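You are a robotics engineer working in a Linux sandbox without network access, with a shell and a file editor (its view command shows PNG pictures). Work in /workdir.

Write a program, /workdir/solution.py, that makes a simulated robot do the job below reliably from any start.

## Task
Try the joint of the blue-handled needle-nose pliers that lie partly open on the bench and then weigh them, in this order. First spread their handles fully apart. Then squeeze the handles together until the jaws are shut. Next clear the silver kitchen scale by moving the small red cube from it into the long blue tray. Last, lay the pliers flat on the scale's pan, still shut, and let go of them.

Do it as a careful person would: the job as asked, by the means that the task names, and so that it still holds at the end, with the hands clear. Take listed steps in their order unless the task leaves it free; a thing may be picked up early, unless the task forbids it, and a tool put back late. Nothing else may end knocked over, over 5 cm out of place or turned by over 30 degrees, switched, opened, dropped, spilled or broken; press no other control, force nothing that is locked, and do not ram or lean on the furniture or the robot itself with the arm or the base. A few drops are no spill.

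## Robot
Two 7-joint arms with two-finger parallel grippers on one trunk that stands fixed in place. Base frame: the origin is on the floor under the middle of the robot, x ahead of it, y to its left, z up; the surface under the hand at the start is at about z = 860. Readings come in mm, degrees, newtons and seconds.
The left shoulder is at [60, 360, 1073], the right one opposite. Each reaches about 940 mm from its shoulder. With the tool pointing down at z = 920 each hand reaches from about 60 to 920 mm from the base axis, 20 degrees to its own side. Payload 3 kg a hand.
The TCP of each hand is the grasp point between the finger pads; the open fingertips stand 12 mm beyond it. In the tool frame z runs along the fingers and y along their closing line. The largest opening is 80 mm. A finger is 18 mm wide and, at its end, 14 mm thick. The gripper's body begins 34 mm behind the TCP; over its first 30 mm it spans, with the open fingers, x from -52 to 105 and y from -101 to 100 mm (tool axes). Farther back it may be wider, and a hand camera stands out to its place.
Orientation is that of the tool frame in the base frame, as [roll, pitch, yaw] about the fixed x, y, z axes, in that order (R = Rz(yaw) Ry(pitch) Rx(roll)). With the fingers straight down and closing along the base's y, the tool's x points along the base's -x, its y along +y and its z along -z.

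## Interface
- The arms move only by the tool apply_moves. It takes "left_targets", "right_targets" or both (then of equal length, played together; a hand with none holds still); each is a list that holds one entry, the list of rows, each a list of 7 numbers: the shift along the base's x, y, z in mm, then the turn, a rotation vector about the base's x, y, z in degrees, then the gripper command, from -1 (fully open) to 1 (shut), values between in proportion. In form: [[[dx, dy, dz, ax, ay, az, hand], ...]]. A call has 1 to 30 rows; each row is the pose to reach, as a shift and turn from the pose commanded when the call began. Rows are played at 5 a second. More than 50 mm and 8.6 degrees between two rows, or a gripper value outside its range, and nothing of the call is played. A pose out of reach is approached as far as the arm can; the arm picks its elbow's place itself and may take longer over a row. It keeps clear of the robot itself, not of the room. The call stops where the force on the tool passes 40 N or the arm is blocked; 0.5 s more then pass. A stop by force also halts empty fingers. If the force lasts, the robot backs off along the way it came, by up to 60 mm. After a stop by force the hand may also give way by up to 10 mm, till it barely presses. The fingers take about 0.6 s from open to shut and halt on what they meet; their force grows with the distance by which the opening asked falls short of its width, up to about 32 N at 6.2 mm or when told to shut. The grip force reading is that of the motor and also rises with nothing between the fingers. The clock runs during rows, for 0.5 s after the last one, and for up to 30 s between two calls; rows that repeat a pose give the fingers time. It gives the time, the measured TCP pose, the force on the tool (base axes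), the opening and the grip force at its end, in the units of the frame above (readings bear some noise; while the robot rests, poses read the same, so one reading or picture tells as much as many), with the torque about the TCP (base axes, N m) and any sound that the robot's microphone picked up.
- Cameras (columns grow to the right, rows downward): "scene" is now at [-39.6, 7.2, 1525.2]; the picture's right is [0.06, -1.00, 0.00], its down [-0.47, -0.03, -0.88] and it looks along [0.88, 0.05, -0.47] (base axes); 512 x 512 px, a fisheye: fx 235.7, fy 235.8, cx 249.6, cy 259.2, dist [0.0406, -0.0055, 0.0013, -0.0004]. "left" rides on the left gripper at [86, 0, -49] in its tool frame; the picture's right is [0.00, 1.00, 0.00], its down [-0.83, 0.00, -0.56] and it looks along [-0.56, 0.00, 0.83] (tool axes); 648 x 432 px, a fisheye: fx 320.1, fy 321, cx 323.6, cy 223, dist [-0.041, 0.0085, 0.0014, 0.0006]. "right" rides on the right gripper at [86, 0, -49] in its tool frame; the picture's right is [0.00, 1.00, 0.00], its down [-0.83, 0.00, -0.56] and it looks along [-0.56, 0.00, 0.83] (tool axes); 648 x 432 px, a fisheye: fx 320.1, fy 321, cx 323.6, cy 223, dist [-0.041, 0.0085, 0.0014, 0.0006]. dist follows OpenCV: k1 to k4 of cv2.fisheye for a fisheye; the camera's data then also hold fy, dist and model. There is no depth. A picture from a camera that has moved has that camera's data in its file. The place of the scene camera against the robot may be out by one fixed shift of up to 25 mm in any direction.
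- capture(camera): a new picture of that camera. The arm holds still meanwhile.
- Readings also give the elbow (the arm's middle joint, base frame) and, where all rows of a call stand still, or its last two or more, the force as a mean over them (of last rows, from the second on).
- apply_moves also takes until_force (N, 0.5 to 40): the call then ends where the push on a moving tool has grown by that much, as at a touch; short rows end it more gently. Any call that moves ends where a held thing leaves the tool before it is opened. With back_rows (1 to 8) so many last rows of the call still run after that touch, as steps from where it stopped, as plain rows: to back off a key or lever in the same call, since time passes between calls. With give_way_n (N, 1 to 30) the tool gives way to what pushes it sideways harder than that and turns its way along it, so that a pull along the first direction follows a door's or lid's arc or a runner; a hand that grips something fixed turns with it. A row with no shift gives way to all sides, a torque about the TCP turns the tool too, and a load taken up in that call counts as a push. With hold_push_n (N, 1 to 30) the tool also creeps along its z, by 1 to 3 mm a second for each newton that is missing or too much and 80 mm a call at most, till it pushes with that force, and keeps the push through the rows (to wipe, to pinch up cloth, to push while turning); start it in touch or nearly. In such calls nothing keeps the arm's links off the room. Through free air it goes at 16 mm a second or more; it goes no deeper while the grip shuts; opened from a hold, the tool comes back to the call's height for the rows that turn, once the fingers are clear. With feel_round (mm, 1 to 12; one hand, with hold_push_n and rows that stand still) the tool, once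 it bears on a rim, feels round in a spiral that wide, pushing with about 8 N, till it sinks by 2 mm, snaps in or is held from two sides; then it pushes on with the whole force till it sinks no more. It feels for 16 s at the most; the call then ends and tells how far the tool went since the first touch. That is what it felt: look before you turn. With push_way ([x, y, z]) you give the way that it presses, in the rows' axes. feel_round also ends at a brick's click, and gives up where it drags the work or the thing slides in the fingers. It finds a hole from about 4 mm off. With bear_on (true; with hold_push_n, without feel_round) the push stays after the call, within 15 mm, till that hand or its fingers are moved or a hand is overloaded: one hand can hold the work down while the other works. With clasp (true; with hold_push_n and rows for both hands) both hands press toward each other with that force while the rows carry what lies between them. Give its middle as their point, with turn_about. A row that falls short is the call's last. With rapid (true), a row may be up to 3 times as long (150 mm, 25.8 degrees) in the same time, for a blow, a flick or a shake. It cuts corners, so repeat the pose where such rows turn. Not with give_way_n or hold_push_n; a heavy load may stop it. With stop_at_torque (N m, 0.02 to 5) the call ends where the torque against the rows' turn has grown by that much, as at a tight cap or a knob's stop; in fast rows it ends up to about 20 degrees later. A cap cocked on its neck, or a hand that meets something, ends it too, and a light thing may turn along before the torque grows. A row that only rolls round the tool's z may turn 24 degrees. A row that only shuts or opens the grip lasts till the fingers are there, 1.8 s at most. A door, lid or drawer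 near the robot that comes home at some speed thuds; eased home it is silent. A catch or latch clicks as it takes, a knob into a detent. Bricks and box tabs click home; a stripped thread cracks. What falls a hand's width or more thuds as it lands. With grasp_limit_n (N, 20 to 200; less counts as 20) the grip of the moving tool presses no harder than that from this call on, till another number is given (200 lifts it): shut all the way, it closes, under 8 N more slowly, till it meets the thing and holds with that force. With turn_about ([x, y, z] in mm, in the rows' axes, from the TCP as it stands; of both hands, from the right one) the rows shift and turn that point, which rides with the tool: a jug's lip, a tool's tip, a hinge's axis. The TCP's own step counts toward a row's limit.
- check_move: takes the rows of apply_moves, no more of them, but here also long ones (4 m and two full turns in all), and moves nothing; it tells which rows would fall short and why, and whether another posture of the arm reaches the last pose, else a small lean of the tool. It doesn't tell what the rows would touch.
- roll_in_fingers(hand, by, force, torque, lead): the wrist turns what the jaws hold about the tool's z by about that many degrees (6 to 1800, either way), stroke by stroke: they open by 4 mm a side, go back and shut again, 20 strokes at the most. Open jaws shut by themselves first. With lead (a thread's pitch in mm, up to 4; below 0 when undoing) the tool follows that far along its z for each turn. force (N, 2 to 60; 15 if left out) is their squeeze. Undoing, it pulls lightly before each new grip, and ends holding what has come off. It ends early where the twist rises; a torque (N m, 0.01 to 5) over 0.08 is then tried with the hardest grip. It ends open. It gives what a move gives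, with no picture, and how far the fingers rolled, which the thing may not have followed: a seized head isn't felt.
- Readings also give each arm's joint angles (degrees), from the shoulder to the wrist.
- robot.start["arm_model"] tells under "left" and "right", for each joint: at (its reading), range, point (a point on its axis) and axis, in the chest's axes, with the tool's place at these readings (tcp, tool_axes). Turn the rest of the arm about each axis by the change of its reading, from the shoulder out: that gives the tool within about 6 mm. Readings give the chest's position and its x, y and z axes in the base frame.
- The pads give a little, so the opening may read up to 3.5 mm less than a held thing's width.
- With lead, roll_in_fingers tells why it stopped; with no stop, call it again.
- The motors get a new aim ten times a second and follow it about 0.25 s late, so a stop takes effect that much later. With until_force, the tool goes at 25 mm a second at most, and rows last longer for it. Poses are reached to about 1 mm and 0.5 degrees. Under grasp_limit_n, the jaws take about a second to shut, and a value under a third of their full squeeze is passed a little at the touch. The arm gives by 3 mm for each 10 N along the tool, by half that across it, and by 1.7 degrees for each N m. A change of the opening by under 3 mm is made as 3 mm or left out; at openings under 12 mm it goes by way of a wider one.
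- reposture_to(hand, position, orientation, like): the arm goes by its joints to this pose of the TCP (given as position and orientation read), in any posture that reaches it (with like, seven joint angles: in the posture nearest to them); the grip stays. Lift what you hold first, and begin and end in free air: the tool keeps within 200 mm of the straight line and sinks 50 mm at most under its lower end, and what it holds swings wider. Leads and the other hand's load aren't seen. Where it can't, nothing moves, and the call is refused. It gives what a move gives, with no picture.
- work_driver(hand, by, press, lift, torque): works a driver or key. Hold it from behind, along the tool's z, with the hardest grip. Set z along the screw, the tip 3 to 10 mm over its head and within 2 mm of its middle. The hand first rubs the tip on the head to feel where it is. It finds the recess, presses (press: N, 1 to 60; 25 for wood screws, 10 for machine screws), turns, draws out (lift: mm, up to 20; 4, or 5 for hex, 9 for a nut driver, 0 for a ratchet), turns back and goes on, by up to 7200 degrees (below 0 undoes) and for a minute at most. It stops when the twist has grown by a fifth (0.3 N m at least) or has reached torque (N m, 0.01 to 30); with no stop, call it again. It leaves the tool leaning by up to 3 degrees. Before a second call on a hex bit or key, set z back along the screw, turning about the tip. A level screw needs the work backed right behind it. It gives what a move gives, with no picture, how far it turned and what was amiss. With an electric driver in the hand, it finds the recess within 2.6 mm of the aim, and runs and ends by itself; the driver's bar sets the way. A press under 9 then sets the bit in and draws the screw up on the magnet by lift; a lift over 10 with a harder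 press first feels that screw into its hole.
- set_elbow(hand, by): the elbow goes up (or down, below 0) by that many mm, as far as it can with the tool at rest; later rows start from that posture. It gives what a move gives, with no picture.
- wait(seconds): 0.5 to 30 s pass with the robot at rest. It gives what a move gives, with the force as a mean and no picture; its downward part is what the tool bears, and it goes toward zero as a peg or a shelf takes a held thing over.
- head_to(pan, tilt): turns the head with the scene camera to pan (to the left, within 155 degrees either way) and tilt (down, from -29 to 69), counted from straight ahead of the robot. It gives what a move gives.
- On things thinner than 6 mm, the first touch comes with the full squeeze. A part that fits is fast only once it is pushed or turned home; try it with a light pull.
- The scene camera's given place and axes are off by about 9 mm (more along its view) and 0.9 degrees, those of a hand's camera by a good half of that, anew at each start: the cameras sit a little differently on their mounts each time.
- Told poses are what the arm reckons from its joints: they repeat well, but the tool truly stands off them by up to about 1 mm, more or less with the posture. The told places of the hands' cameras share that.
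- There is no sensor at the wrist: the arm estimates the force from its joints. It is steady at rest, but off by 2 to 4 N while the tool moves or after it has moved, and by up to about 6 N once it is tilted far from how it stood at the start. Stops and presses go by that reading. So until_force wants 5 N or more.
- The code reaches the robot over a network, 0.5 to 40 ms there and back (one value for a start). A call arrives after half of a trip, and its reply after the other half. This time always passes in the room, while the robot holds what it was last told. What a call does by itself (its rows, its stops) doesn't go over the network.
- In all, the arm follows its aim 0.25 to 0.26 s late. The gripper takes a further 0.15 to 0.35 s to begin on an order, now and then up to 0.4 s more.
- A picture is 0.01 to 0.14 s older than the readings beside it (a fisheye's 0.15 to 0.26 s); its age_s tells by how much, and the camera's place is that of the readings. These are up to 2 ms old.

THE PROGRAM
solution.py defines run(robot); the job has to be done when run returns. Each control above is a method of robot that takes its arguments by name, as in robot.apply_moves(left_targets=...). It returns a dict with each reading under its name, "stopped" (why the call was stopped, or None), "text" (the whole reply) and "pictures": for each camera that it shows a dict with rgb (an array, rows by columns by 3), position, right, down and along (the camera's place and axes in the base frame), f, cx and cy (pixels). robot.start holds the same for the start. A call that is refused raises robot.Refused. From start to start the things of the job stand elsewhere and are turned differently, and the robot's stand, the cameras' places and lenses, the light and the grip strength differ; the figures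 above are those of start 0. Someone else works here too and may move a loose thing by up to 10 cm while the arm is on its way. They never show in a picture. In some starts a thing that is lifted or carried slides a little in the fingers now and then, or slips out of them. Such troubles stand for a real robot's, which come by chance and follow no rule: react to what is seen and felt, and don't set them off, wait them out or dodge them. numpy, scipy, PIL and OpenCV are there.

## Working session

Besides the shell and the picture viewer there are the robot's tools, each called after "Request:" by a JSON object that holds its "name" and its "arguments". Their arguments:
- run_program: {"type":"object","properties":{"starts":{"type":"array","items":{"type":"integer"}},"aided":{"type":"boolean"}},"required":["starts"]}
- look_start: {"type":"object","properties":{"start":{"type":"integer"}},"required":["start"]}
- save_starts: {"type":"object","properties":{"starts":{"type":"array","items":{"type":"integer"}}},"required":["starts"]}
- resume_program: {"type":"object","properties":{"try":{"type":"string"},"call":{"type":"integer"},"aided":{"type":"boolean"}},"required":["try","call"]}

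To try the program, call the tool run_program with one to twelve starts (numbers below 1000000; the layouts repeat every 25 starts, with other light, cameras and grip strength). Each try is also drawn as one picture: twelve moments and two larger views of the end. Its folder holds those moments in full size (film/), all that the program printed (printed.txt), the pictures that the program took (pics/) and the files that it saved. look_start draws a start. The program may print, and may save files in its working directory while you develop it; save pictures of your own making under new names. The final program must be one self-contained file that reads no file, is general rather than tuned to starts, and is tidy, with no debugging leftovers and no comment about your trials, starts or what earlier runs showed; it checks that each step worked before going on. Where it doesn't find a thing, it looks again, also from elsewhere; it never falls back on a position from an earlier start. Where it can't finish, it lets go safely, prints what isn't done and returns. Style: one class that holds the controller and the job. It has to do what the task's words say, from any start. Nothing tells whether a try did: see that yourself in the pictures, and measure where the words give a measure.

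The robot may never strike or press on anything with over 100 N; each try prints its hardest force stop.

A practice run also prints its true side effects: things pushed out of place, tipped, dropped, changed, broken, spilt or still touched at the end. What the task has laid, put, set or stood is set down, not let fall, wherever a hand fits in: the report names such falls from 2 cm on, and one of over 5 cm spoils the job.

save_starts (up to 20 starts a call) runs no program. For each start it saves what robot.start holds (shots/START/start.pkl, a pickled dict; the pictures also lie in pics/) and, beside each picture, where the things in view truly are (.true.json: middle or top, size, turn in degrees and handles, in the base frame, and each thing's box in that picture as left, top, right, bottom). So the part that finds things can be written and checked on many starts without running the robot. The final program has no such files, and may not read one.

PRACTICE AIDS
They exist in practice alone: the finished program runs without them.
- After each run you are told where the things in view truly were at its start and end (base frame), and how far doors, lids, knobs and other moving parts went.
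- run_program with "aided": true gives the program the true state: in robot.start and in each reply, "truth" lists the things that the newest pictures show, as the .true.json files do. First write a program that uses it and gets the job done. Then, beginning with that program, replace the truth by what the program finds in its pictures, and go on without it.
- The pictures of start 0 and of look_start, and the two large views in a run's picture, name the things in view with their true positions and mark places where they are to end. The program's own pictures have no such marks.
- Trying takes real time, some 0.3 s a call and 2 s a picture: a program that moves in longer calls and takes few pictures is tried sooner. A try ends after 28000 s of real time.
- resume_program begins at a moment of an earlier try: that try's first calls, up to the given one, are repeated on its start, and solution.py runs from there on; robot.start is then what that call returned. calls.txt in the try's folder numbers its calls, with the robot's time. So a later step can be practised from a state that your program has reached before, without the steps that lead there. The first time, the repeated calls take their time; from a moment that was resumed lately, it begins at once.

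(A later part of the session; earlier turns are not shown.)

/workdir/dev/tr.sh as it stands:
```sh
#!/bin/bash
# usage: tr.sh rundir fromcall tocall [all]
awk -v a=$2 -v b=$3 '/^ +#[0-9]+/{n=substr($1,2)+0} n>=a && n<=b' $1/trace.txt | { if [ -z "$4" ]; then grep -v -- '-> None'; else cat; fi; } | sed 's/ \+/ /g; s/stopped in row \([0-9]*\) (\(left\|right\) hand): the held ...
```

Request:
{"name": "run_program", "arguments": {"starts": [3,10,14,19,8,9,11,12], "aided": true}}

```text
start 3: the program ran to its end; ended at 204 s after 138 calls; force stops 0; side effects: none; picture: runs/011_start3/film.png
truly, at the start (base frame, mm): pliers handle middle [719.0, -82.0, 865.0], turned to 11.6 degrees (shut 0.0, open 30.0); test cube middle [755.0, 71.0, 893.0], turned 136.0 degrees; parts tray top [720.0, -215.0, 863.0], turned -180.0 degrees; needle-nose pliers middle [705.0, -52.0, 865.0], turned 13.0 degrees; kitchen scale pan top [700.0, 112.0, 878.0], turned 180.0 degrees; kitchen scale tare button middle [645.0, 216.0, 879.0], slid to -0.0 (shut 0.0, open 2.0); parts tray middle [720.0, -215.0, 872.0], turned -180.0 degrees; kitchen scale middle [700.0, 130.0, 869.0], turned 180.0 degrees; failed print middle [831.0, -380.0, 871.0], turned -180.0 degrees; hex driver middle [828.0, 330.0, 866.0], turned 180.0 degrees
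truly, at the end (base frame, mm): pliers handle middle [716.0, 110.0, 883.0], turned to 0.0 degrees (shut 0.0, open 30.0); test cube middle [657.0, -214.0, 879.0], turned 92.0 degrees; parts tray top [720.0, -215.0, 863.0], turned -180.0 degrees; needle-nose pliers middle [691.0, 119.0, 883.0], turned 47.0 degrees; kitchen scale pan top [701.0, 111.0, 878.0], turned -179.0 degrees; exhaust switch middle [637.0, -729.0, 1174.0], turned to -12.0 degrees (shut -12.0, open 12.0); kitchen scale middle [701.0, 129.0, 869.0], turned -179.0 degrees; kitchen scale tare button middle [645.0, 214.0, 879.0], slid to -0.0 (shut 0.0, open 2.0); failed print middle [850.0, -100.0, 871.0], turned 180.0 degrees; parts tray middle [720.0, -215.0, 872.0], turned -180.0 degrees; meter dial middle [464.0, -855.0, 1038.0], turned to 0.0 degrees (shut -60.0, open 60.0)
truly, parts that move: pliers handle turns from 0 (shut) to 30 (open) degrees: 11.6 at the start, -0 to 30 on the way, 0 at the end; kitchen scale tare button slides from 0 (shut) to 2 (open) mm: -0 at the start, -0 to -0 on the way, -0 at the end; meter dial turns from -60 (shut) to 60 (open) degrees: 0 at the start, 0 to 0 on the way, 0 at the end; dryer dial turns from -50 (shut) to 50 (open) degrees: -50 at the start, -50 to -50 on the way, -50 at the end; top tool cabinet drawer slides from 0 (shut) to 375 (open) mm: 0 at the start, 0 to 0 on the way, 0 at the end; dryer start button slides from 0 (shut) to 3 (open) mm: -0 at the start, -0 to -0 on the way, -0 at the end; dryer lid turns from 0 (shut) to 100 (open) degrees: -0 at the start, -0 to -0 on the way, -0 at the end; second tool cabinet drawer slides from 0 (shut) to 375 (open) mm: 0 at the start, 0 to 0 on the way, 0 at the end
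  spread_handles True 23
  squeeze_handles True 50
  ! 64 the held thing left the tool; 
  clear_scale False 68
  clear_scale True 91
  ! 102 the held thing left the tool; 
  weigh_pliers False 108
  weigh_pliers True 136

start 10: the program ran to its end; ended at 184 s after 133 calls; force stops 0; side effects: none; picture: runs/011_start10/film.png
truly, at the start (base frame, mm): pliers handle middle [731.0, -43.0, 865.0], turned to 11.6 degrees (shut 0.0, open 30.0); test cube middle [728.0, 242.0, 893.0], turned 53.0 degrees; parts tray top [770.0, -165.0, 863.0], turned 180.0 degrees; needle-nose pliers middle [751.0, -16.0, 865.0], turned -48.0 degrees; kitchen scale pan top [750.0, 162.0, 878.0], turned 180.0 degrees; kitchen scale tare button middle [695.0, 266.0, 879.0], slid to -0.0 (shut 0.0, open 2.0); kitchen scale middle [750.0, 180.0, 869.0], turned 180.0 degrees; parts tray middle [770.0, -165.0, 872.0], turned 180.0 degrees; hex driver middle [879.0, 380.0, 866.0], turned 180.0 degrees
truly, at the end (base frame, mm): pliers handle middle [744.0, 150.0, 883.0], turned to 0.0 degrees (shut 0.0, open 30.0); test cube middle [647.0, -157.0, 879.0], turned 52.0 degrees; parts tray top [770.0, -165.0, 863.0], turned 180.0 degrees; needle-nose pliers middle [755.0, 174.0, 883.0], turned -45.0 degrees; kitchen scale pan top [750.0, 162.0, 878.0], turned -180.0 degrees; kitchen scale middle [750.0, 180.0, 869.0], turned -180.0 degrees; parts tray middle [770.0, -165.0, 872.0], turned 180.0 degrees; meter dial middle [514.0, -805.0, 1038.0], turned to 0.0 degrees (shut -60.0, open 60.0); kitchen scale tare button middle [695.0, 266.0, 879.0], slid to -0.0 (shut 0.0, open 2.0); failed print middle [900.0, -50.0, 871.0], turned 180.0 degrees; multimeter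 middle [514.0, -826.0, 1022.0], turned 178.0 degrees; plain carton middle [529.0, -817.0, 971.0], turned -140.0 degrees
truly, parts that move: pliers handle turns from 0 (shut) to 30 (open) degrees: 11.6 at the start, 0 to 30 on the way, 0 at the end; kitchen scale tare button slides from 0 (shut) to 2 (open) mm: -0 at the start, -0 to -0 on the way, -0 at the end; dryer dial turns from -50 (shut) to 50 (open) degrees: -50 at the start, -50 to -50 on the way, -50 at the end; top tool cabinet drawer slides from 0 (shut) to 375 (open) mm: 0 at the start, 0 to 0 on the way, 0 at the end; dryer start button slides from 0 (shut) to 3 (open) mm: -0 at the start, -0 to -0 on the way, -0 at the end; second tool cabinet drawer slides from 0 (shut) to 375 (open) mm: 0 at the start, 0 to 0 on the way, 0 at the end; meter dial turns from -60 (shut) to 60 (open) degrees: 0 at the start, 0 to 0 on the way, 0 at the end
  move_pliers_aside None 29
  spread_handles True 45
  squeeze_handles True 72
  clear_scale True 100
  weigh_pliers True 131

start 14: the program ran to its end; ended at 156 s after 109 calls; force stops 0; side effects: none; picture: runs/011_start14/film.png
truly, at the start (base frame, mm): pliers handle middle [616.0, -59.0, 865.0], turned to 11.6 degrees (shut 0.0, open 30.0); test cube middle [633.0, 95.0, 893.0], turned -9.0 degrees; parts tray top [710.0, -281.0, 863.0], turned -89.0 degrees; needle-nose pliers middle [595.0, -33.0, 865.0], turned 29.0 degrees; kitchen scale pan top [700.0, 162.0, 878.0], turned 180.0 degrees; kitchen scale tare button middle [645.0, 266.0, 879.0], slid to -0.0 (shut 0.0, open 2.0); kitchen scale middle [700.0, 180.0, 869.0], turned 180.0 degrees; parts tray middle [710.0, -281.0, 872.0], turned -89.0 degrees; hex driver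 middle [829.0, 380.0, 866.0], turned 180.0 degrees; failed print middle [830.0, -331.0, 871.0], turned 180.0 degrees; fresh desiccant sachet middle [830.0, -440.0, 868.0]; dryer start button middle [919.0, -420.0, 912.0], slid to -0.0 (shut 0.0, open 3.0); dryer dial middle [891.0, -250.0, 887.0], turned to -50.0 degrees (shut -50.0, open 50.0); ball bearing middle [830.0, 480.0, 863.0], turned 180.0 degrees
truly, at the end (base frame, mm): pliers handle middle [712.0, 159.0, 883.0], turned to 0.0 degrees (shut 0.0, open 30.0); test cube middle [708.0, -189.0, 879.0], turned -38.0 degrees; parts tray top [710.0, -281.0, 863.0], turned -89.0 degrees; needle-nose pliers middle [687.0, 169.0, 883.0], turned 45.0 degrees; kitchen scale pan top [700.0, 162.0, 878.0], turned 180.0 degrees; exhaust switch middle [637.0, -679.0, 1174.0], turned to -12.0 degrees (shut -12.0, open 12.0); kitchen scale middle [700.0, 180.0, 869.0], turned 180.0 degrees; failed print middle [850.0, -50.0, 871.0], turned 180.0 degrees; meter dial middle [464.0, -805.0, 1038.0], turned to 0.0 degrees (shut -60.0, open 60.0); kitchen scale tare button middle [645.0, 266.0, 879.0], slid to -0.0 (shut 0.0, open 2.0); multimeter middle [464.0, -826.0, 1022.0], turned 178.0 degrees; plain carton middle [479.0, -817.0, 971.0], turned -140.0 degrees; parts tray middle [710.0, -281.0, 872.0], turned -89.0 degrees; stickered carton middle [448.0, -797.0, 929.0], turned -173.0 degrees
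truly, parts that move: pliers handle turns from 0 (shut) to 30 (open) degrees: 11.6 at the start, -0 to 30 on the way, 0 at the end; kitchen scale tare button slides from 0 (shut) to 2 (open) mm: -0 at the start, -0 to -0 on the way, -0 at the end; dryer start button slides from 0 (shut) to 3 (open) mm: -0 at the start, -0 to -0 on the way, -0 at the end; dryer dial turns from -50 (shut) to 50 (open) degrees: -50 at the start, -50 to -50 on the way, -50 at the end; top tool cabinet drawer slides from 0 (shut) to 375 (open) mm: 0 at the start, 0 to 0 on the way, 0 at the end; second tool cabinet drawer slides from 0 (shut) to 375 (open) mm: 0 at the start, 0 to 0 on the way, 0 at the end; dryer lid turns from 0 (shut) to 100 (open) degrees: -0 at the start, -0 to -0 on the way, -0 at the end; exhaust switch turns from -12 (shut) to 12 (open) degrees: -12 at the start, -12 to -12 on the way, -12 at the end
  spread_handles True 23
  squeeze_handles True 50
  clear_scale True 75
  weigh_pliers True 107

start 19: the program ran to its end; ended at 191 s after 139 calls; force stops 0; side effects: none; picture: runs/011_start19/film.png
truly, at the start (base frame, mm): pliers handle middle [714.0, -31.0, 865.0], turned to 11.6 degrees (shut 0.0, open 30.0); test cube middle [694.0, 106.0, 893.0], turned 173.0 degrees; parts tray top [669.0, -261.0, 863.0], turned 110.0 degrees; needle-nose pliers middle [696.0, -3.0, 865.0], turned 20.0 degrees; kitchen scale pan top [750.0, 162.0, 878.0], turned -180.0 degrees; kitchen scale tare button middle [695.0, 266.0, 879.0], slid to -0.0 (shut 0.0, open 2.0); parts tray middle [669.0, -261.0, 872.0], turned 110.0 degrees; kitchen scale middle [750.0, 180.0, 869.0], turned -180.0 degrees; hex driver middle [878.0, 380.0, 866.0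], turned 180.0 degrees; ball bearing middle [880.0, 480.0, 863.0], turned -180.0 degrees; failed print middle [881.0, -330.0, 871.0], turned -180.0 degrees; ball bearing middle [880.0, 520.0, 863.0], turned -180.0 degrees
truly, at the end (base frame, mm): pliers handle middle [764.0, 161.0, 883.0], turned to 0.0 degrees (shut 0.0, open 30.0); test cube middle [637.0, -172.0, 879.0], turned 173.0 degrees; parts tray top [669.0, -261.0, 863.0], turned 110.0 degrees; needle-nose pliers middle [739.0, 171.0, 883.0], turned 45.0 degrees; kitchen scale pan top [750.0, 162.0, 878.0], turned -180.0 degrees; kitchen scale middle [750.0, 180.0, 869.0], turned -180.0 degrees; meter dial middle [514.0, -805.0, 1038.0], turned to 0.0 degrees (shut -60.0, open 60.0); kitchen scale tare button middle [695.0, 266.0, 879.0], slid to -0.0 (shut 0.0, open 2.0); failed print middle [900.0, -50.0, 871.0], turned 180.0 degrees; parts tray middle [669.0, -261.0, 872.0], turned 110.0 degrees; multimeter middle [515.0, -826.0, 1022.0], turned 178.0 degrees; plain carton middle [529.0, -817.0, 971.0], turned -140.0 degrees
truly, parts that move: pliers handle turns from 0 (shut) to 30 (open) degrees: 11.6 at the start, -0 to 30 on the way, 0 at the end; kitchen scale tare button slides from 0 (shut) to 2 (open) mm: -0 at the start, -0 to -0 on the way, -0 at the end; meter dial turns from -60 (shut) to 60 (open) degrees: 0 at the start, 0 to 0 on the way, 0 at the end; dryer dial turns from -50 (shut) to 50 (open) degrees: -50 at the start, -50 to -50 on the way, -50 at the end; top tool cabinet drawer slides from 0 (shut) to 375 (open) mm: 0 at the start, 0 to 0 on the way, 0 at the end; dryer start button slides from 0 (shut) to 3 (open) mm: -0 at the start, -0 to -0 on the way, -0 at the end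; second tool cabinet drawer slides from 0 (shut) to 375 (open) mm: 0 at the start, 0 to 0 on the way, 0 at the end
  back_off False 17
  move_pliers_aside None 19
  spread_handles False 19
  move_pliers_aside None 41
  spread_handles True 57
  squeeze_handles True 84
  clear_scale True 109
  weigh_pliers True 137

start 8: the program ran to its end; ended at 185 s after 128 calls; force stops 0; side effects: none; picture: runs/011_start8/film.png
truly, at the start (base frame, mm): pliers handle middle [758.0, -53.0, 865.0], turned to 11.6 degrees (shut 0.0, open 30.0); test cube middle [801.0, 124.0, 893.0], turned 19.0 degrees; parts tray top [812.0, -196.0, 863.0], turned 178.0 degrees; needle-nose pliers middle [767.0, -85.0, 865.0], turned -176.0 degrees; kitchen scale pan top [800.0, 162.0, 878.0], turned 180.0 degrees; kitchen scale tare button middle [745.0, 266.0, 879.0], slid to -0.0 (shut 0.0, open 2.0); parts tray middle [812.0, -196.0, 872.0], turned 178.0 degrees; kitchen scale middle [800.0, 180.0, 869.0], turned 180.0 degrees; failed print middle [931.0, -330.0, 871.0], turned -180.0 degrees; exhaust switch middle [737.0, -679.0, 1174.0], turned to -12.0 degrees (shut -12.0, open 12.0)
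truly, at the end (base frame, mm): pliers handle middle [805.0, 179.0, 883.0], turned to 0.0 degrees (shut 0.0, open 30.0); test cube middle [693.0, -190.0, 879.0], turned -11.0 degrees; parts tray top [812.0, -196.0, 863.0], turned 178.0 degrees; needle-nose pliers middle [796.0, 154.0, 883.0], turned 136.0 degrees; kitchen scale pan top [800.0, 162.0, 878.0], turned -180.0 degrees; kitchen scale middle [800.0, 180.0, 869.0], turned -180.0 degrees; meter dial middle [564.0, -805.0, 1038.0], turned to 0.0 degrees (shut -60.0, open 60.0); parts tray middle [812.0, -196.0, 872.0], turned 178.0 degrees; kitchen scale tare button middle [745.0, 266.0, 879.0], slid to -0.0 (shut 0.0, open 2.0); multimeter middle [565.0, -826.0, 1022.0], turned 178.0 degrees
truly, parts that move: pliers handle turns from 0 (shut) to 30 (open) degrees: 11.6 at the start, -0 to 30 on the way, 0 at the end; kitchen scale tare button slides from 0 (shut) to 2 (open) mm: -0 at the start, -0 to -0 on the way, -0 at the end; exhaust switch turns from -12 (shut) to 12 (open) degrees: -12 at the start, -12 to -12 on the way, -12 at the end; meter dial turns from -60 (shut) to 60 (open) degrees: 0 at the start, 0 to 0 on the way, 0 at the end; dryer dial turns from -50 (shut) to 50 (open) degrees: -50 at the start, -50 to -50 on the way, -50 at the end; top tool cabinet drawer slides from 0 (shut) to 375 (open) mm: 0 at the start, 0 to 0 on the way, 0 at the end; second tool cabinet drawer slides from 0 (shut) to 375 (open) mm: 0 at the start, 0 to 0 on the way, 0 at the end; dryer start button slides from 0 (shut) to 3 (open) mm: -0 at the start, -0 to -0 on the way, -0 at the end
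  spread_handles True 23
  squeeze_handles True 50
  clear_scale True 76
  ! 93 the held thing left the tool; 
  weigh_pliers False 99
  weigh_pliers True 126

start 9: the program ran to its end; ended at 224 s after 141 calls; force stops 0; side effects: none; picture: runs/011_start9/film.png
truly, at the start (base frame, mm): pliers handle middle [761.0, -17.0, 865.0], turned to 11.6 degrees (shut 0.0, open 30.0); test cube middle [761.0, 208.0, 893.0], turned 135.0 degrees; parts tray top [742.0, -156.0, 863.0], turned 175.0 degrees; needle-nose pliers middle [748.0, 14.0, 865.0], turned 11.0 degrees; kitchen scale pan top [750.0, 162.0, 878.0], turned 180.0 degrees; kitchen scale tare button middle [695.0, 266.0, 879.0], slid to -0.0 (shut 0.0, open 2.0); kitchen scale middle [750.0, 180.0, 869.0], turned 180.0 degrees; parts tray middle [742.0, -156.0, 872.0], turned 175.0 degrees; hex driver middle [879.0, 380.0, 866.0], turned 180.0 degrees
truly, at the end (base frame, mm): pliers handle middle [764.0, 160.0, 883.0], turned to 0.0 degrees (shut 0.0, open 30.0); test cube middle [685.0, -150.0, 879.0], turned 105.0 degrees; parts tray top [742.0, -156.0, 863.0], turned 175.0 degrees; needle-nose pliers middle [740.0, 171.0, 883.0], turned 44.0 degrees; kitchen scale pan top [750.0, 162.0, 878.0], turned 180.0 degrees; parts tray middle [742.0, -156.0, 872.0], turned 175.0 degrees; kitchen scale middle [750.0, 180.0, 869.0], turned 180.0 degrees; meter dial middle [514.0, -805.0, 1038.0], turned to 0.0 degrees (shut -60.0, open 60.0); kitchen scale tare button middle [695.0, 266.0, 879.0], slid to -0.0 (shut 0.0, open 2.0); failed print middle [900.0, -50.0, 871.0], turned 180.0 degrees; multimeter middle [514.0, -826.0, 1022.0], turned 178.0 degrees; plain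 carton middle [529.0, -817.0, 971.0], turned -140.0 degrees
truly, parts that move: pliers handle turns from 0 (shut) to 30 (open) degrees: 11.6 at the start, -0 to 30 on the way, 0 at the end; kitchen scale tare button slides from 0 (shut) to 2 (open) mm: -0 at the start, -0 to -0 on the way, -0 at the end; meter dial turns from -60 (shut) to 60 (open) degrees: 0 at the start, 0 to 0 on the way, 0 at the end; dryer dial turns from -50 (shut) to 50 (open) degrees: -50 at the start, -50 to -50 on the way, -50 at the end; top tool cabinet drawer slides from 0 (shut) to 375 (open) mm: 0 at the start, 0 to 0 on the way, 0 at the end; dryer start button slides from 0 (shut) to 3 (open) mm: -0 at the start, -0 to -0 on the way, -0 at the end; second tool cabinet drawer slides from 0 (shut) to 375 (open) mm: 0 at the start, 0 to 0 on the way, 0 at the end
  spread_handles True 23
  squeeze_handles True 50
  clear_scale True 77
  ! 88 the held thing left the tool; 
  weigh_pliers False 94
  ! 105 the held thing left the tool; 
  weigh_pliers False 111
  weigh_pliers True 139

start 11: the program ran to its end; ended at 146 s after 108 calls; force stops 0; side effects: none; picture: runs/011_start11/film.png
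truly, at the start (base frame, mm): pliers handle middle [728.0, -3.0, 865.0], turned to 11.6 degrees (shut 0.0, open 30.0); test cube middle [764.0, 136.0, 893.0], turned 177.0 degrees; parts tray top [770.0, -165.0, 863.0], turned 180.0 degrees; needle-nose pliers middle [715.0, -35.0, 865.0], turned 148.0 degrees; kitchen scale pan top [750.0, 162.0, 878.0], turned 180.0 degrees; kitchen scale tare button middle [695.0, 266.0, 879.0], slid to -0.0 (shut 0.0, open 2.0); kitchen scale middle [750.0, 180.0, 869.0], turned 180.0 degrees; parts tray middle [770.0, -165.0, 872.0], turned 180.0 degrees; hex driver middle [879.0, 380.0, 866.0], turned 180.0 degrees
truly, at the end (base frame, mm): pliers handle middle [751.0, 180.0, 883.0], turned to 0.0 degrees (shut 0.0, open 30.0); test cube middle [710.0, -164.0, 879.0], turned -153.0 degrees; parts tray top [770.0, -165.0, 863.0], turned 180.0 degrees; needle-nose pliers middle [741.0, 155.0, 883.0], turned 135.0 degrees; kitchen scale pan top [750.0, 162.0, 878.0], turned 180.0 degrees; kitchen scale middle [750.0, 180.0, 869.0], turned 180.0 degrees; parts tray middle [770.0, -165.0, 872.0], turned 180.0 degrees; meter dial middle [514.0, -805.0, 1038.0], turned to 0.0 degrees (shut -60.0, open 60.0); kitchen scale tare button middle [695.0, 266.0, 879.0], slid to -0.0 (shut 0.0, open 2.0); failed print middle [900.0, -50.0, 871.0], turned 180.0 degrees; multimeter middle [514.0, -826.0, 1022.0], turned 178.0 degrees; plain carton middle [529.0, -817.0, 971.0], turned -140.0 degrees
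truly, parts that move: pliers handle turns from 0 (shut) to 30 (open) degrees: 11.6 at the start, -0 to 30 on the way, 0 at the end; kitchen scale tare button slides from 0 (shut) to 2 (open) mm: -0 at the start, -0 to -0 on the way, -0 at the end; exhaust switch turns from -12 (shut) to 12 (open) degrees: -12 at the start, -12 to -12 on the way, -12 at the end; meter dial turns from -60 (shut) to 60 (open) degrees: 0 at the start, 0 to 0 on the way, 0 at the end; dryer dial turns from -50 (shut) to 50 (open) degrees: -50 at the start, -50 to -50 on the way, -50 at the end; top tool cabinet drawer slides from 0 (shut) to 375 (open) mm: 0 at the start, 0 to 0 on the way, 0 at the end; dryer start button slides from 0 (shut) to 3 (open) mm: -0 at the start, -0 to -0 on the way, -0 at the end; second tool cabinet drawer slides from 0 (shut) to 375 (open) mm: 0 at the start, 0 to 0 on the way, 0 at the end
  spread_handles True 23
  squeeze_handles True 50
  clear_scale True 76
  weigh_pliers True 106

start 12: the program ran to its end; ended at 146 s after 108 calls; force stops 0; side effects: none; picture: runs/011_start12/film.png
truly, at the start (base frame, mm): pliers handle middle [670.0, 42.0, 865.0], turned to 11.6 degrees (shut 0.0, open 30.0); test cube middle [793.0, 148.0, 893.0], turned -133.0 degrees; parts tray top [711.0, -197.0, 863.0], turned -120.0 degrees; needle-nose pliers middle [677.0, 9.0, 865.0], turned -180.0 degrees; kitchen scale pan top [750.0, 212.0, 878.0], turned -180.0 degrees; parts tray middle [711.0, -197.0, 872.0], turned -120.0 degrees; kitchen scale tare button middle [695.0, 316.0, 879.0], slid to -0.0 (shut 0.0, open 2.0); kitchen scale middle [750.0, 230.0, 869.0], turned -180.0 degrees; failed print middle [881.0, -280.0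, 871.0], turned -180.0 degrees; dryer dial middle [941.0, -200.0, 887.0], turned to -50.0 degrees (shut -50.0, open 50.0); failed print middle [900.0, 0.0, 871.0], turned 180.0 degrees
truly, at the end (base frame, mm): pliers handle middle [752.0, 229.0, 883.0], turned to 0.0 degrees (shut 0.0, open 30.0); test cube middle [738.0, -145.0, 879.0], turned -132.0 degrees; parts tray top [711.0, -197.0, 863.0], turned -120.0 degrees; needle-nose pliers middle [741.0, 204.0, 883.0], turned 135.0 degrees; kitchen scale pan top [750.0, 212.0, 878.0], turned -180.0 degrees; meter dial middle [514.0, -755.0, 1038.0], turned to 0.0 degrees (shut -60.0, open 60.0); multimeter middle [515.0, -776.0, 1022.0], turned 178.0 degrees; parts tray middle [711.0, -197.0, 872.0], turned -120.0 degrees; plain carton middle [529.0, -767.0, 971.0], turned -140.0 degrees; stickered carton middle [498.0, -747.0, 929.0], turned -173.0 degrees; kitchen scale middle [750.0, 230.0, 869.0], turned -180.0 degrees; failed print middle [900.0, 0.0, 871.0], turned 180.0 degrees; quick start booklet middle [447.0, -779.0, 906.0], turned -168.0 degrees
truly, parts that move: pliers handle turns from 0 (shut) to 30 (open) degrees: 11.6 at the start, -0 to 30 on the way, 0 at the end; kitchen scale tare button slides from 0 (shut) to 2 (open) mm: -0 at the start, -0 to -0 on the way, -0 at the end; dryer dial turns from -50 (shut) to 50 (open) degrees: -50 at the start, -50 to -50 on the way, -50 at the end; top tool cabinet drawer slides from 0 (shut) to 375 (open) mm: 0 at the start, 0 to 0 on the way, 0 at the end; dryer start button slides from 0 (shut) to 3 (open) mm: -0 at the start, -0 to -0 on the way, -0 at the end; dryer lid turns from 0 (shut) to 100 (open) degrees: -0 at the start, -0 to -0 on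 the way, -0 at the end; meter dial turns from -60 (shut) to 60 (open) degrees: 0 at the start, 0 to 0 on the way, 0 at the end
  spread_handles True 23
  squeeze_handles True 50
  clear_scale True 76
  weigh_pliers True 106
```

```bash
cd /workdir && python dev/carries.py '011*'; dev/tr.sh runs/011_start19 8 41 | grep -v -E '^ (scale|tray|cube) ' | cut -c1-190
```

```text
011_start10 C w30.0 #82-96 
011_start10 P w56.0 #110-125 
011_start11 C w30.1 #60-72 
011_start11 P w14.4 #85-100 
011_start12 C w30.0 #60-72 
011_start12 P w14.8 #85-93 
011_start14 C w30.0 #60-71 
011_start19 P w10.3 #28-35 
011_start19 C w30.0 #94-105 
011_start3 C w29.9 #60-63 
011_start3 C w29.9 #78-87 
011_start3 P w14.6 #100-101 
011_start3 P w14.6 #117-130 
011_start8 C w30.0 #60-72 
011_start8 P w55.9 #86-91 
011_start8 P w14.4 #108-120 
011_start9 C w30.0 #60-73 
011_start9 P w14.6 #86-87 
011_start9 P w14.6 #103-105 105:1,-33,0°,-14.6
011_start9 P w14.6 #120-133 126:0,-0,3°,0.0 128:1,-1,3°,0.0 130:0,-0,3°,0.0
 #9 t16.3 5r [690.4 -12.1 960.2] [179.9 8.0 -178.0] F[-1.2 -0.1 -0.1] op80.2 gf0.1 P[669 -24 860 14.2 11.6 0 0 ] C[694 106 878 173]
 pliers 1 True [667.8 -24.9 860 14.2 11.9 0 0 ] err [-1.2 -0.9 -0 0 0.3 0 0 ] 1.00/0.95
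 gone scale False 0.57/1.00
 gone tray False 0.41/1.00
 plan relocation_plans 0.4s cost 16.4 grasp [733.7 -37.3 874.4 2 10 0 ] op 27 w 10.4 goal [667.8 -48.9 860 14.2 11.9 0 0 ] rel [733.7 -61.3 874.9 2 10 0 ]
> transfer ['pliers']
> take ['pliers']
 #12 t18.2 3r [733.8 -37.1 934.3] [-179.7 10.0 -177.8] F[-1.6 0.4 0.5] op27.0 gf0.1 P[669 -24 860 14.2 11.6 0 0 ] C[694 106 878 173]
 #13 t20.9 11r [733.7 -37.5 904.3] [179.7 10.1 -177.9] F[-1.4 0.6 1.6] op27.0 gf0.0 P[722 -15 860 -21.8 11.5 0 0 ] C[694 106 878 173]
 gone pliers True 0.93/0.04
> back_off []
 #15 t23.1 8r [734.0 -37.3 974.3] [179.8 10.0 -177.9] F[-1.0 0.8 -0.1] op27.0 gf0.0 P[722 -15 860 -21.8 11.5 0 0 ] C[694 106 878 173]
> survey []
 #16 t25.4 9r [639.7 0.8 1200.4] [-180.0 0.1 179.9] F[-0.6 0.8 -0.4] op79.8 gf0.1 P[722 -15 860 -21.8 11.5 0 0 ] C[694 106 878 173]
 pliers 1 False [667.8 -24.9 860 14.2 11.9 0 0 ] err [-54.2 -9.9 -0 36 0.4 0 0 ] 1.00/0.02
 pliers 1 True [721.5 -13.1 860 338.9 11.8 -0 -0 ] err [-0.5 1.9 -0 0.6 0.3 -0 -0 ] 1.00/0.99
< back_off False
> look_at ['pliers']
 #18 t28.9 9r [746.1 -26.2 959.3] [-180.0 0.0 179.8] F[-1.4 -0.1 -1.4] op79.8 gf0.1 P[722 -15 860 -21.8 11.5 0 0 ] C[694 106 878 173]
 pliers 1 True [720.5 -15.1 860 338.9 11.9 0 0 ] err [-1.5 -0.1 -0 0.6 0.4 0 0 ] 1.00/0.97
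 gone tray False 0.30/1.00
< move_pliers_aside None
 plan spread_plans 0.0s NONE
< spread_handles False
> spread_handles []
 plan spread_plans 0.0s NONE
> move_pliers_aside []
 plan relocation_plans 0.5s cost 27.5 grasp [786.4 -10.5 875.4 -8.9 20 0 ] op 27 w 10.4 goal [708.5 -3.1 860 338.9 11.9 0 0 ] rel [774.4 1.5 875.9 -8.9 20 0 ]
> look_at ['pliers']
 #21 t30.4 3r [740.8 -31.2 961.1] [180.0 8.2 171.0] F[-0.2 -1.1 -1.5] op79.8 gf0.0 P[722 -15 860 -21.8 11.5 0 0 ] C[694 106 878 173]
 pliers 1 True [722.3 -15.9 860 339 12.4 0 -0 ] err [ 0.3 -0.9 0 0.7 0.9 0 -0 ] 1.00/0.96
 gone scale False 0.55/0.99
 gone tray False 0.45/1.00
 plan relocation_plans 0.4s cost 27.0 grasp [788.2 -11 875.4 -8.6 20 0 ] op 27 w 10.4 goal [710.3 -3.9 860 339 12.4 0 0 ] rel [776.2 1 875.9 -8.6 20 0 ]
> transfer ['pliers']
> take ['pliers']
 #24 t32.3 3r [788.7 -10.7 934.6] [-180.0 19.7 171.4] F[-1.8 -0.5 0.7] op27.4 gf0.0 P[722 -15 860 -21.8 11.5 0 0 ] C[694 106 878 173]
 #25 t35.0 11r [787.9 -10.6 906.1] [180.0 20.2 171.4] F[0.8 -1.3 1.3] op27.4 gf0.0 P[722 -15 860 -21.8 11.5 0 0 ] C[694 106 878 173]
 gone pliers False 0.98/0.89
 #27 t38.0 12r [787.9 -11.8 875.0] [-180.0 19.6 171.4] F[-1.1 -1.0 1.8] op27.4 gf0.1 P[722 -15 860 -21.8 11.5 0 0 ] C[694 106 878 173]
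 #28 t40.1 7r [787.8 -10.9 875.1] [-180.0 19.6 171.4] F[-0.5 -0.9 2.6] op10.3 gf25.2 LEFT@7 P[722 -15 860 -20.9 11.8 0 0 ] C[694 106 878 173]
 #29 t41.2 3r [787.8 -10.9 875.1] [-180.0 19.6 171.4] F[-0.5 -0.8 2.5] op10.3 gf25.6 P[722 -15 860 -20.9 11.8 0 0 ] C[694 106 878 173]
 #30 t42.1 2r [788.0 -11.0 883.7] [180.0 20.2 171.4] F[0.7 -0.3 0.5] op10.3 gf25.7 P[722 -15 868 -20.9 11.8 1 0 ] C[694 106 878 173]
 held [723.6 -15.7 863.1 335.4 11.6 13.4 -0.2] exp [722.1 -15.9 868.3 338.9 12.4 0 -0 ] true [722 -15 868 -20.9 11.8 1 0 ] sag 16.2 0.55/0.42
 #32 t43.4 3r [788.1 -10.9 905.2] [179.9 19.7 171.3] F[-1.1 0.1 -0.8] op10.3 gf25.5 P[722 -15 890 -20.9 11.8 0 0 ] C[694 106 878 173]
 #33 t44.6 3r [776.7 1.2 905.2] [179.9 20.0 171.4] F[1.1 0.0 -0.7] op10.3 gf25.9 P[711 -3 890 -20.9 11.8 1 0 ] C[694 106 878 173]
 held [720.6 -8.2 885.6 337 12.2 -1.1 -0.8] exp [710.8 -3.7 889.8 338.9 12.4 0 -0 ] true [711 -3 890 -20.9 11.8 1 0 ] sag 6.8 0.57/0.56
 #35 t47.6 12r [776.7 1.2 875.3] [-180.0 20.0 171.4] F[2.6 0.8 2.7] op10.3 gf25.5 P[710 -3 860 -20.9 11.7 0 0 ] C[694 106 878 173]
> release []
 #36 t49.4 6r [776.2 -0.1 875.0] [-179.9 19.9 171.3] F[-1.8 0.0 4.9] op23.9 gf0.1 P[710 -3 860 -20.9 11.7 0 0 ] C[694 106 878 173]
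 #37 t51.5 8r [776.1 1.1 943.6] [-179.9 19.8 171.3] F[-0.3 -0.3 0.4] op24.3 gf0.0 P[710 -3 860 -20.9 11.7 0 0 ] C[694 106 878 173]
> survey []
 #38 t54.0 10r [639.9 -0.0 1200.3] [-180.0 0.5 -179.7] F[-0.4 0.0 -1.1] op80.2 gf0.1 P[710 -3 860 -20.9 11.7 0 0 ] C[694 106 878 173]
 pliers 1 True [709.3 -1.7 860 339.2 12 -0 0 ] err [-0.7 1.3 -0 0.1 0.3 -0 0 ] 1.00/0.98
> look_at ['pliers']
 #40 t56.5 9r [746.0 -21.3 958.8] [179.9 0.4 -179.7] F[0.6 -0.6 -0.9] op80.2 gf0.1 P[710 -3 860 -20.9 11.7 0 0 ] C[694 106 878 173]
 pliers 1 True [709.4 -3.3 860 339.4 12.3 0 0 ] err [-0.6 -0.3 0 0.2 0.6 0 0 ] 1.00/0.97
 gone tray False 0.26/1.00
< move_pliers_aside None
 plan spread_plans 0.2s cost 17.3 grasp [789.2 -33.3 875.5 339.4 16 0 ] op 0 w None goal None rel None
> look_at ['pliers']
```

```bash
cd /workdir && dev/tr.sh runs/011_start9 84 89 | cut -c1-190;  dev/tr.sh runs/011_start9 101 106 | cut -c1-190; dev/tr.sh runs/011_start3 60 68 | cut -c1-190; dev/tr.sh runs/011_start3 76 88 | cut -c1-190; dev/tr.sh runs/011_start3 99 108 | cut -c1-190
```

```text
 #85 t131.1 11r [720.3 -2.4 873.2] [179.9 0.4 3.2] F[0.9 0.6 -0.7] op36.7 gf0.1 P[718 -3 860 3 -0 0 0] C[ 685 -150 864 105]
 #86 t133.4 8r [720.3 -2.3 873.4] [179.8 0.4 3.2] F[0.2 1.0 -0.2] op14.6 gf38.2 LEFT@8 P[719 -3 860 3 -0 0 0] C[ 685 -150 864 105]
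 #87 t134.6 3r [720.3 -2.3 873.4] [179.8 0.4 3.2] F[0.8 0.9 -0.3] op14.6 gf37.5 P[719 -3 860 3 -0 0 0] C[ 685 -150 864 105]
 #88 t135.7 4r [719.8 -2.1 905.8] [179.9 -0.1 3.7] F[0.3 0.4 -1.9] op0.0 gf0.1 LEFT@4 P[718 -2 860 3 0 0 0] C[ 685 -150 864 105]
> release []
 #89 t138.8 10r [719.8 -2.2 905.8] [179.9 -0.2 3.7] F[0.4 0.2 -1.7] op28.1 gf0.1 P[718 -2 860 3 0 0 0] C[ 685 -150 864 105]
 #102 t163.5 12r [720.6 -2.8 873.4] [-179.9 0.4 3.4] F[-0.3 0.4 -0.6] op36.5 gf0.1 P[718 -2 860 3 0 0 0] C[ 685 -150 864 105]
 #103 t165.8 8r [720.5 -2.8 873.5] [-179.9 0.4 3.4] F[-0.4 0.4 -0.6] op14.6 gf37.9 LEFT@8 P[719 -3 860 3 -0 0 0] C[ 685 -150 864 105]
 #104 t166.9 3r [720.5 -2.8 873.5] [-180.0 0.4 3.4] F[-0.5 0.4 -0.7] op14.6 gf37.9 P[719 -3 860 3 -0 0 0] C[ 685 -150 864 105]
 #105 t168.2 4r [720.4 -3.1 906.4] [-179.9 -0.2 3.4] F[-1.6 1.4 -1.7] op0.0 gf29.2 LEFT@4 P[719 -4 860 4 0 0 0] C[ 685 -150 864 105]
> release []
 #106 t171.1 10r [720.3 -3.3 906.7] [-179.9 -0.2 3.4] F[-1.8 1.2 -1.4] op28.1 gf0.1 P[719 -4 860 4 0 0 0] C[ 685 -150 864 105]
 #60 t82.1 3r [755.2 73.9 897.4] [179.9 9.9 137.6] F[0.4 -0.3 1.8] op29.9 gf35.1 P[676 -72 860 9 -0 0 0] C[756 73 878 138]
 #61 t83.2 3r [755.2 73.7 920.4] [-179.6 10.2 137.2] F[0.7 0.1 0.3] op29.9 gf34.7 P[676 -72 860 9 -0 0 0] C[756 73 901 137]
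 #62 t84.7 5r [738.7 38.2 919.5] [179.9 10.0 133.6] F[0.2 1.1 0.7] op29.9 gf34.2 P[676 -72 860 9 -0 0 0] C[739 37 900 134]
 #63 t86.2 5r [723.2 1.7 919.8] [-180.0 9.9 129.7] F[0.7 1.5 0.6] op29.9 gf34.6 P[676 -72 860 9 -0 0 0] C[723 0 900 130]
 #64 t87.6 5r [707.3 -34.4 919.8] [180.0 9.8 126.1] F[0.8 0.3 1.1] op11.9 gf0.1 LEFT@5 P[676 -72 860 9 -0 0 0] C[718 -19 860 93]
> release []
 #65 t90.7 11r [707.0 -34.3 919.5] [180.0 9.8 126.1] F[1.1 0.7 1.5] op44.2 gf0.1 P[676 -72 860 9 -0 0 0] C[718 -19 860 93]
 #66 t92.8 8r [707.0 -33.9 990.0] [180.0 9.8 126.1] F[0.5 -0.2 0.1] op44.2 gf0.1 P[676 -72 860 9 -0 0 0] C[718 -19 860 93]
> survey []
 #67 t95.1 9r [640.0 -0.3 1200.0] [-180.0 0.2 -179.9] F[0.6 -0.1 1.0] op79.9 gf0.2 P[676 -72 860 9 -0 0 0] C[718 -19 860 93]
 scale 1 True [697.7 131 860.4 90.1] err [-2.3 1 0.4 0.1] 1.00/0.91
 tray 1 True [ 717.2 -211.6 860.4 -0 ] err [-2.8 3.4 0.4 -0 ] 1.00/1.00
 pliers 1 True [674.3 -71.7 860.4 8 0.3 -0 0 ] err [-1.7 0.3 0.4 -1 0.3 -0 0 ] 1.00/0.99
 cube 1 True [717 -18.9 860.4 3.7] err [-1 0.1 0.4 0.7] 1.00/1.00
< clear_scale False
> clear_scale []
 plan cube_plans 1.3s cost 95.5 grasp [716.9 -16.8 880.7 273.7 20 0 ] op 58 w 30.0 goal [ 657.2 -211.5 863.4 3.7] rel [ 657.1 -209.5 879.2 273.7 20 0 ]
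> look_at ['cube']
 #76 t106.7 11r [718.6 -15.1 880.3] [-179.9 19.9 92.8] F[0.4 -0.2 1.3] op58.1 gf0.1 P[676 -72 860 9 -0 0 0] C[718 -19 860 93]
 #77 t109.2 10r [718.6 -15.1 880.4] [-179.9 19.9 92.8] F[0.4 -0.2 1.2] op29.9 gf0.4 P[676 -72 860 9 -0 0 0] C[719 -19 860 93]
 #78 t110.5 3r [718.6 -15.1 880.4] [-179.9 19.9 92.8] F[0.5 -0.1 1.3] op29.9 gf34.5 P[676 -72 860 9 -0 0 0] C[719 -19 860 93]
 #79 t112.2 5r [719.5 -15.3 921.4] [179.9 20.5 92.2] F[1.0 2.1 -0.4] op29.9 gf34.6 P[676 -72 860 9 -0 0 0] C[719 -19 901 92]
 #80 t113.7 5r [706.7 -54.0 920.1] [179.8 19.9 92.8] F[1.7 1.2 0.9] op29.9 gf35.0 P[676 -72 860 9 -0 0 0] C[707 -58 900 93]
 #81 t115.2 5r [694.3 -93.0 921.2] [179.8 19.9 92.8] F[-0.2 0.7 0.4] op29.9 gf34.4 P[676 -72 860 9 -0 0 0] C[694 -97 901 93]
 #82 t116.7 5r [682.1 -131.9 920.4] [-179.5 20.2 92.5] F[0.6 0.9 -0.5] op29.9 gf34.8 P[676 -72 860 9 -0 0 0] C[ 682 -136 900 92]
 #83 t118.2 5r [669.9 -169.9 920.7] [179.9 19.9 92.9] F[-0.2 1.5 0.2] op29.9 gf34.9 P[676 -72 860 9 -0 0 0] C[ 670 -174 900 93]
 #84 t119.7 5r [656.9 -210.1 920.4] [-180.0 19.9 92.4] F[-0.4 0.0 -0.1] op29.9 gf34.7 P[676 -72 860 9 -0 0 0] C[ 657 -214 900 92]
 gone tray False 0.81/0.99
 #86 t123.3 16r [657.5 -210.0 884.5] [-180.0 19.9 92.4] F[0.5 0.1 1.9] op29.9 gf35.1 TOUCH@15 P[676 -72 860 9 -0 0 0] C[ 657 -214 864 92]
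 #87 t124.4 4r [657.2 -209.9 884.5] [-180.0 19.9 92.4] F[0.2 0.1 1.0] op29.9 gf34.8 TOUCH@3 P[676 -72 860 9 -0 0 0] C[ 657 -214 864 92]
> release []
 #88 t126.3 6r [657.2 -209.9 884.4] [-180.0 19.9 92.4] F[0.0 0.1 1.0] op43.9 gf0.1 P[676 -72 860 9 -0 0 0] C[ 657 -214 864 92]
 #99 t145.5 12r [679.5 -72.5 873.3] [179.9 -0.1 8.7] F[0.5 0.8 0.4] op36.7 gf0.1 P[676 -72 860 9 -0 0 0] C[ 657 -214 864 92]
 #100 t148.0 8r [679.3 -72.5 873.3] [179.9 -0.1 8.7] F[0.4 0.7 0.3] op14.6 gf34.5 LEFT@8 P[678 -73 860 9 -0 0 0] C[ 657 -214 864 92]
 #101 t149.1 3r [679.3 -72.5 873.3] [179.9 -0.1 8.7] F[0.4 0.9 0.3] op14.6 gf35.3 P[678 -73 860 9 -0 0 0] C[ 657 -214 864 92]
 #102 t150.3 4r [679.5 -71.7 906.9] [179.9 0.0 8.7] F[1.1 1.1 0.1] op0.0 gf15.7 LEFT@4 P[678 -70 860 7 0 0 0] C[ 657 -214 864 92]
> release []
 #103 t153.0 10r [679.5 -71.7 906.9] [179.9 0.0 8.7] F[1.1 1.1 0.0] op27.9 gf0.0 P[678 -70 860 7 0 0 0] C[ 657 -214 864 92]
 #104 t155.1 8r [679.1 -71.7 976.9] [179.9 0.0 8.7] F[0.0 1.0 -0.7] op27.9 gf0.1 P[678 -70 860 7 0 0 0] C[ 657 -214 864 92]
> survey []
 #105 t160.8 26r [640.1 -0.4 1199.9] [-179.9 -0.2 -180.0] F[0.9 -0.3 0.0] op79.9 gf0.0 P[678 -70 860 7 0 0 0] C[ 657 -214 864 92]
 scale 1 True [696 130.4 860.4 90.3] err [-4 0.4 0.4 0.3] 1.00/0.91
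 tray 1 True [ 716 -211.7 860.4 0 ] err [-4 3.3 0.4 0 ] 0.95/0.99
 pliers 1 True [ 674.7 -70.4 860.4 -352.9 0.4 -0 0 ] err [-3.3 -0.4 0.4 0.1 0.4 -0 0 ] 1.00/0.99
 cube 1 True [ 653.3 -213 863.4 -357.3] err [-3.7 1 -0.6 0.7] 1.00/1.00
> look_at ['pliers']
 #107 t163.3 9r [715.3 -63.7 960.0] [180.0 -0.2 179.9] F[-0.5 0.1 -0.1] op79.9 gf0.0 P[678 -70 860 7 0 0 0] C[ 657 -214 864 92]
 scale 1 True [697.3 132.6 860.4 91.2] err [-2.7 2.6 0.4 1.2] 0.74/1.00
 tray 1 True [ 716 -210.2 860.4 0.2] err [-4 4.8 0.4 0.2] 0.53/1.00
 pliers 1 True [ 677 -69.9 860.4 -352.7 0.6 -0 -0 ] err [-1 0.1 0.4 0.3 0.6 -0 -0 ] 1.00/0.97
 cube 1 True [ 656.2 -213.5 863.4 -357.7] err [-0.8 0.5 -0.6 0.3] 1.00/1.00
< weigh_pliers False
> weigh_pliers []
 plan weighing_plans 0.2s cost 14.3 grasp [ 681 -69.4 873.9 -172.7 0 0 ] op 36 w 14.5 goal [671.4 87.2 878.4 406.2 0 0 0 ] rel [674.2 90.1 891.9 586.2 0 0 ]
> look_at ['pliers']
```

```bash
cd /workdir && python dev/show.py 011_start19:31 011_start10:113 011_start11:90; grep -h held runs/01[01]*/trace.txt | grep -v '#' | sed 's/ \+/ /g' | awk '{print $(NF-1), $NF}' | awk -F'[ /]' '{if ($3<0.85 || $1>7) print}' | tr '\n' ';'; grep -c 'held \[' runs/011*/trace.txt
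```

```text
0.8 0.60/0.80;3.9 0.61/0.76;5.9 0.47/0.80;3.6 0.61/0.82;7.7 0.62/0.75;7.7 0.46/0.87;16.2 0.55/0.42;6.8 0.57/0.56;7.4 0.72/0.99;runs/011_start10/trace.txt:8
runs/011_start11/trace.txt:6
runs/011_start12/trace.txt:6
runs/011_start14/trace.txt:7
runs/011_start19/trace.txt:7
runs/011_start3/trace.txt:5
runs/011_start8/trace.txt:7
runs/011_start9/trace.txt:5Traceback (most recent call last):
  File "/workdir/dev/show.py", line 29, in <module>
    run,n=a.split(':'); j,view,v=get(run,int(n))
                                 ~~~^^^^^^^^^^^^
  File "/workdir/dev/show.py", line 19, in get
    v=next(v for v in _V[run] if v['n']==n); j=job_for(run,v); return j,j.view_of(v['picture']),v
StopIteration
```

View /tmp/a.png

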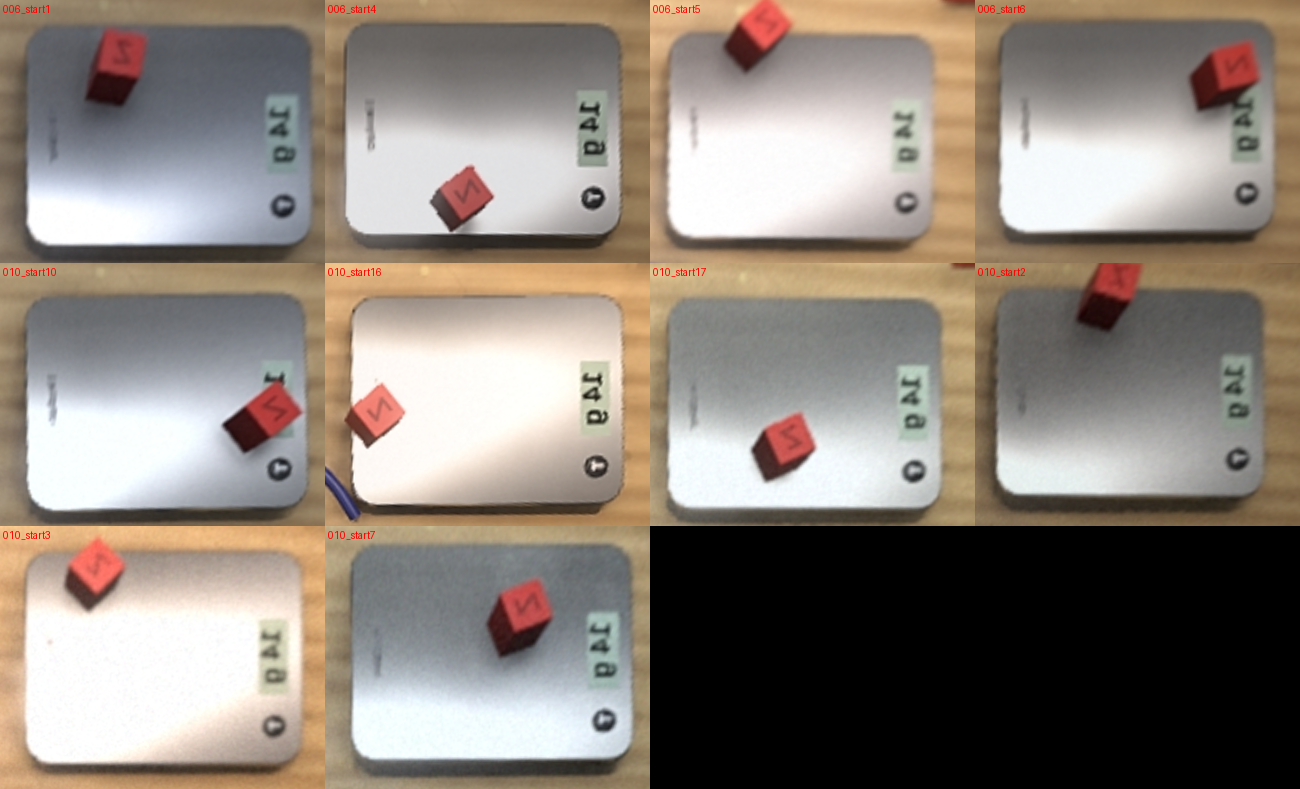

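```bash
cd /workdir && sed -i "s/v=next(v for v in _V\[run\] if v\['n'\]==n)/v=next(v for v in _V[run] if v['n']>=n)/" dev/show.py && python dev/show.py 011_start19:31 011_start10:113 011_start11:90
```

```text
(no output)
```

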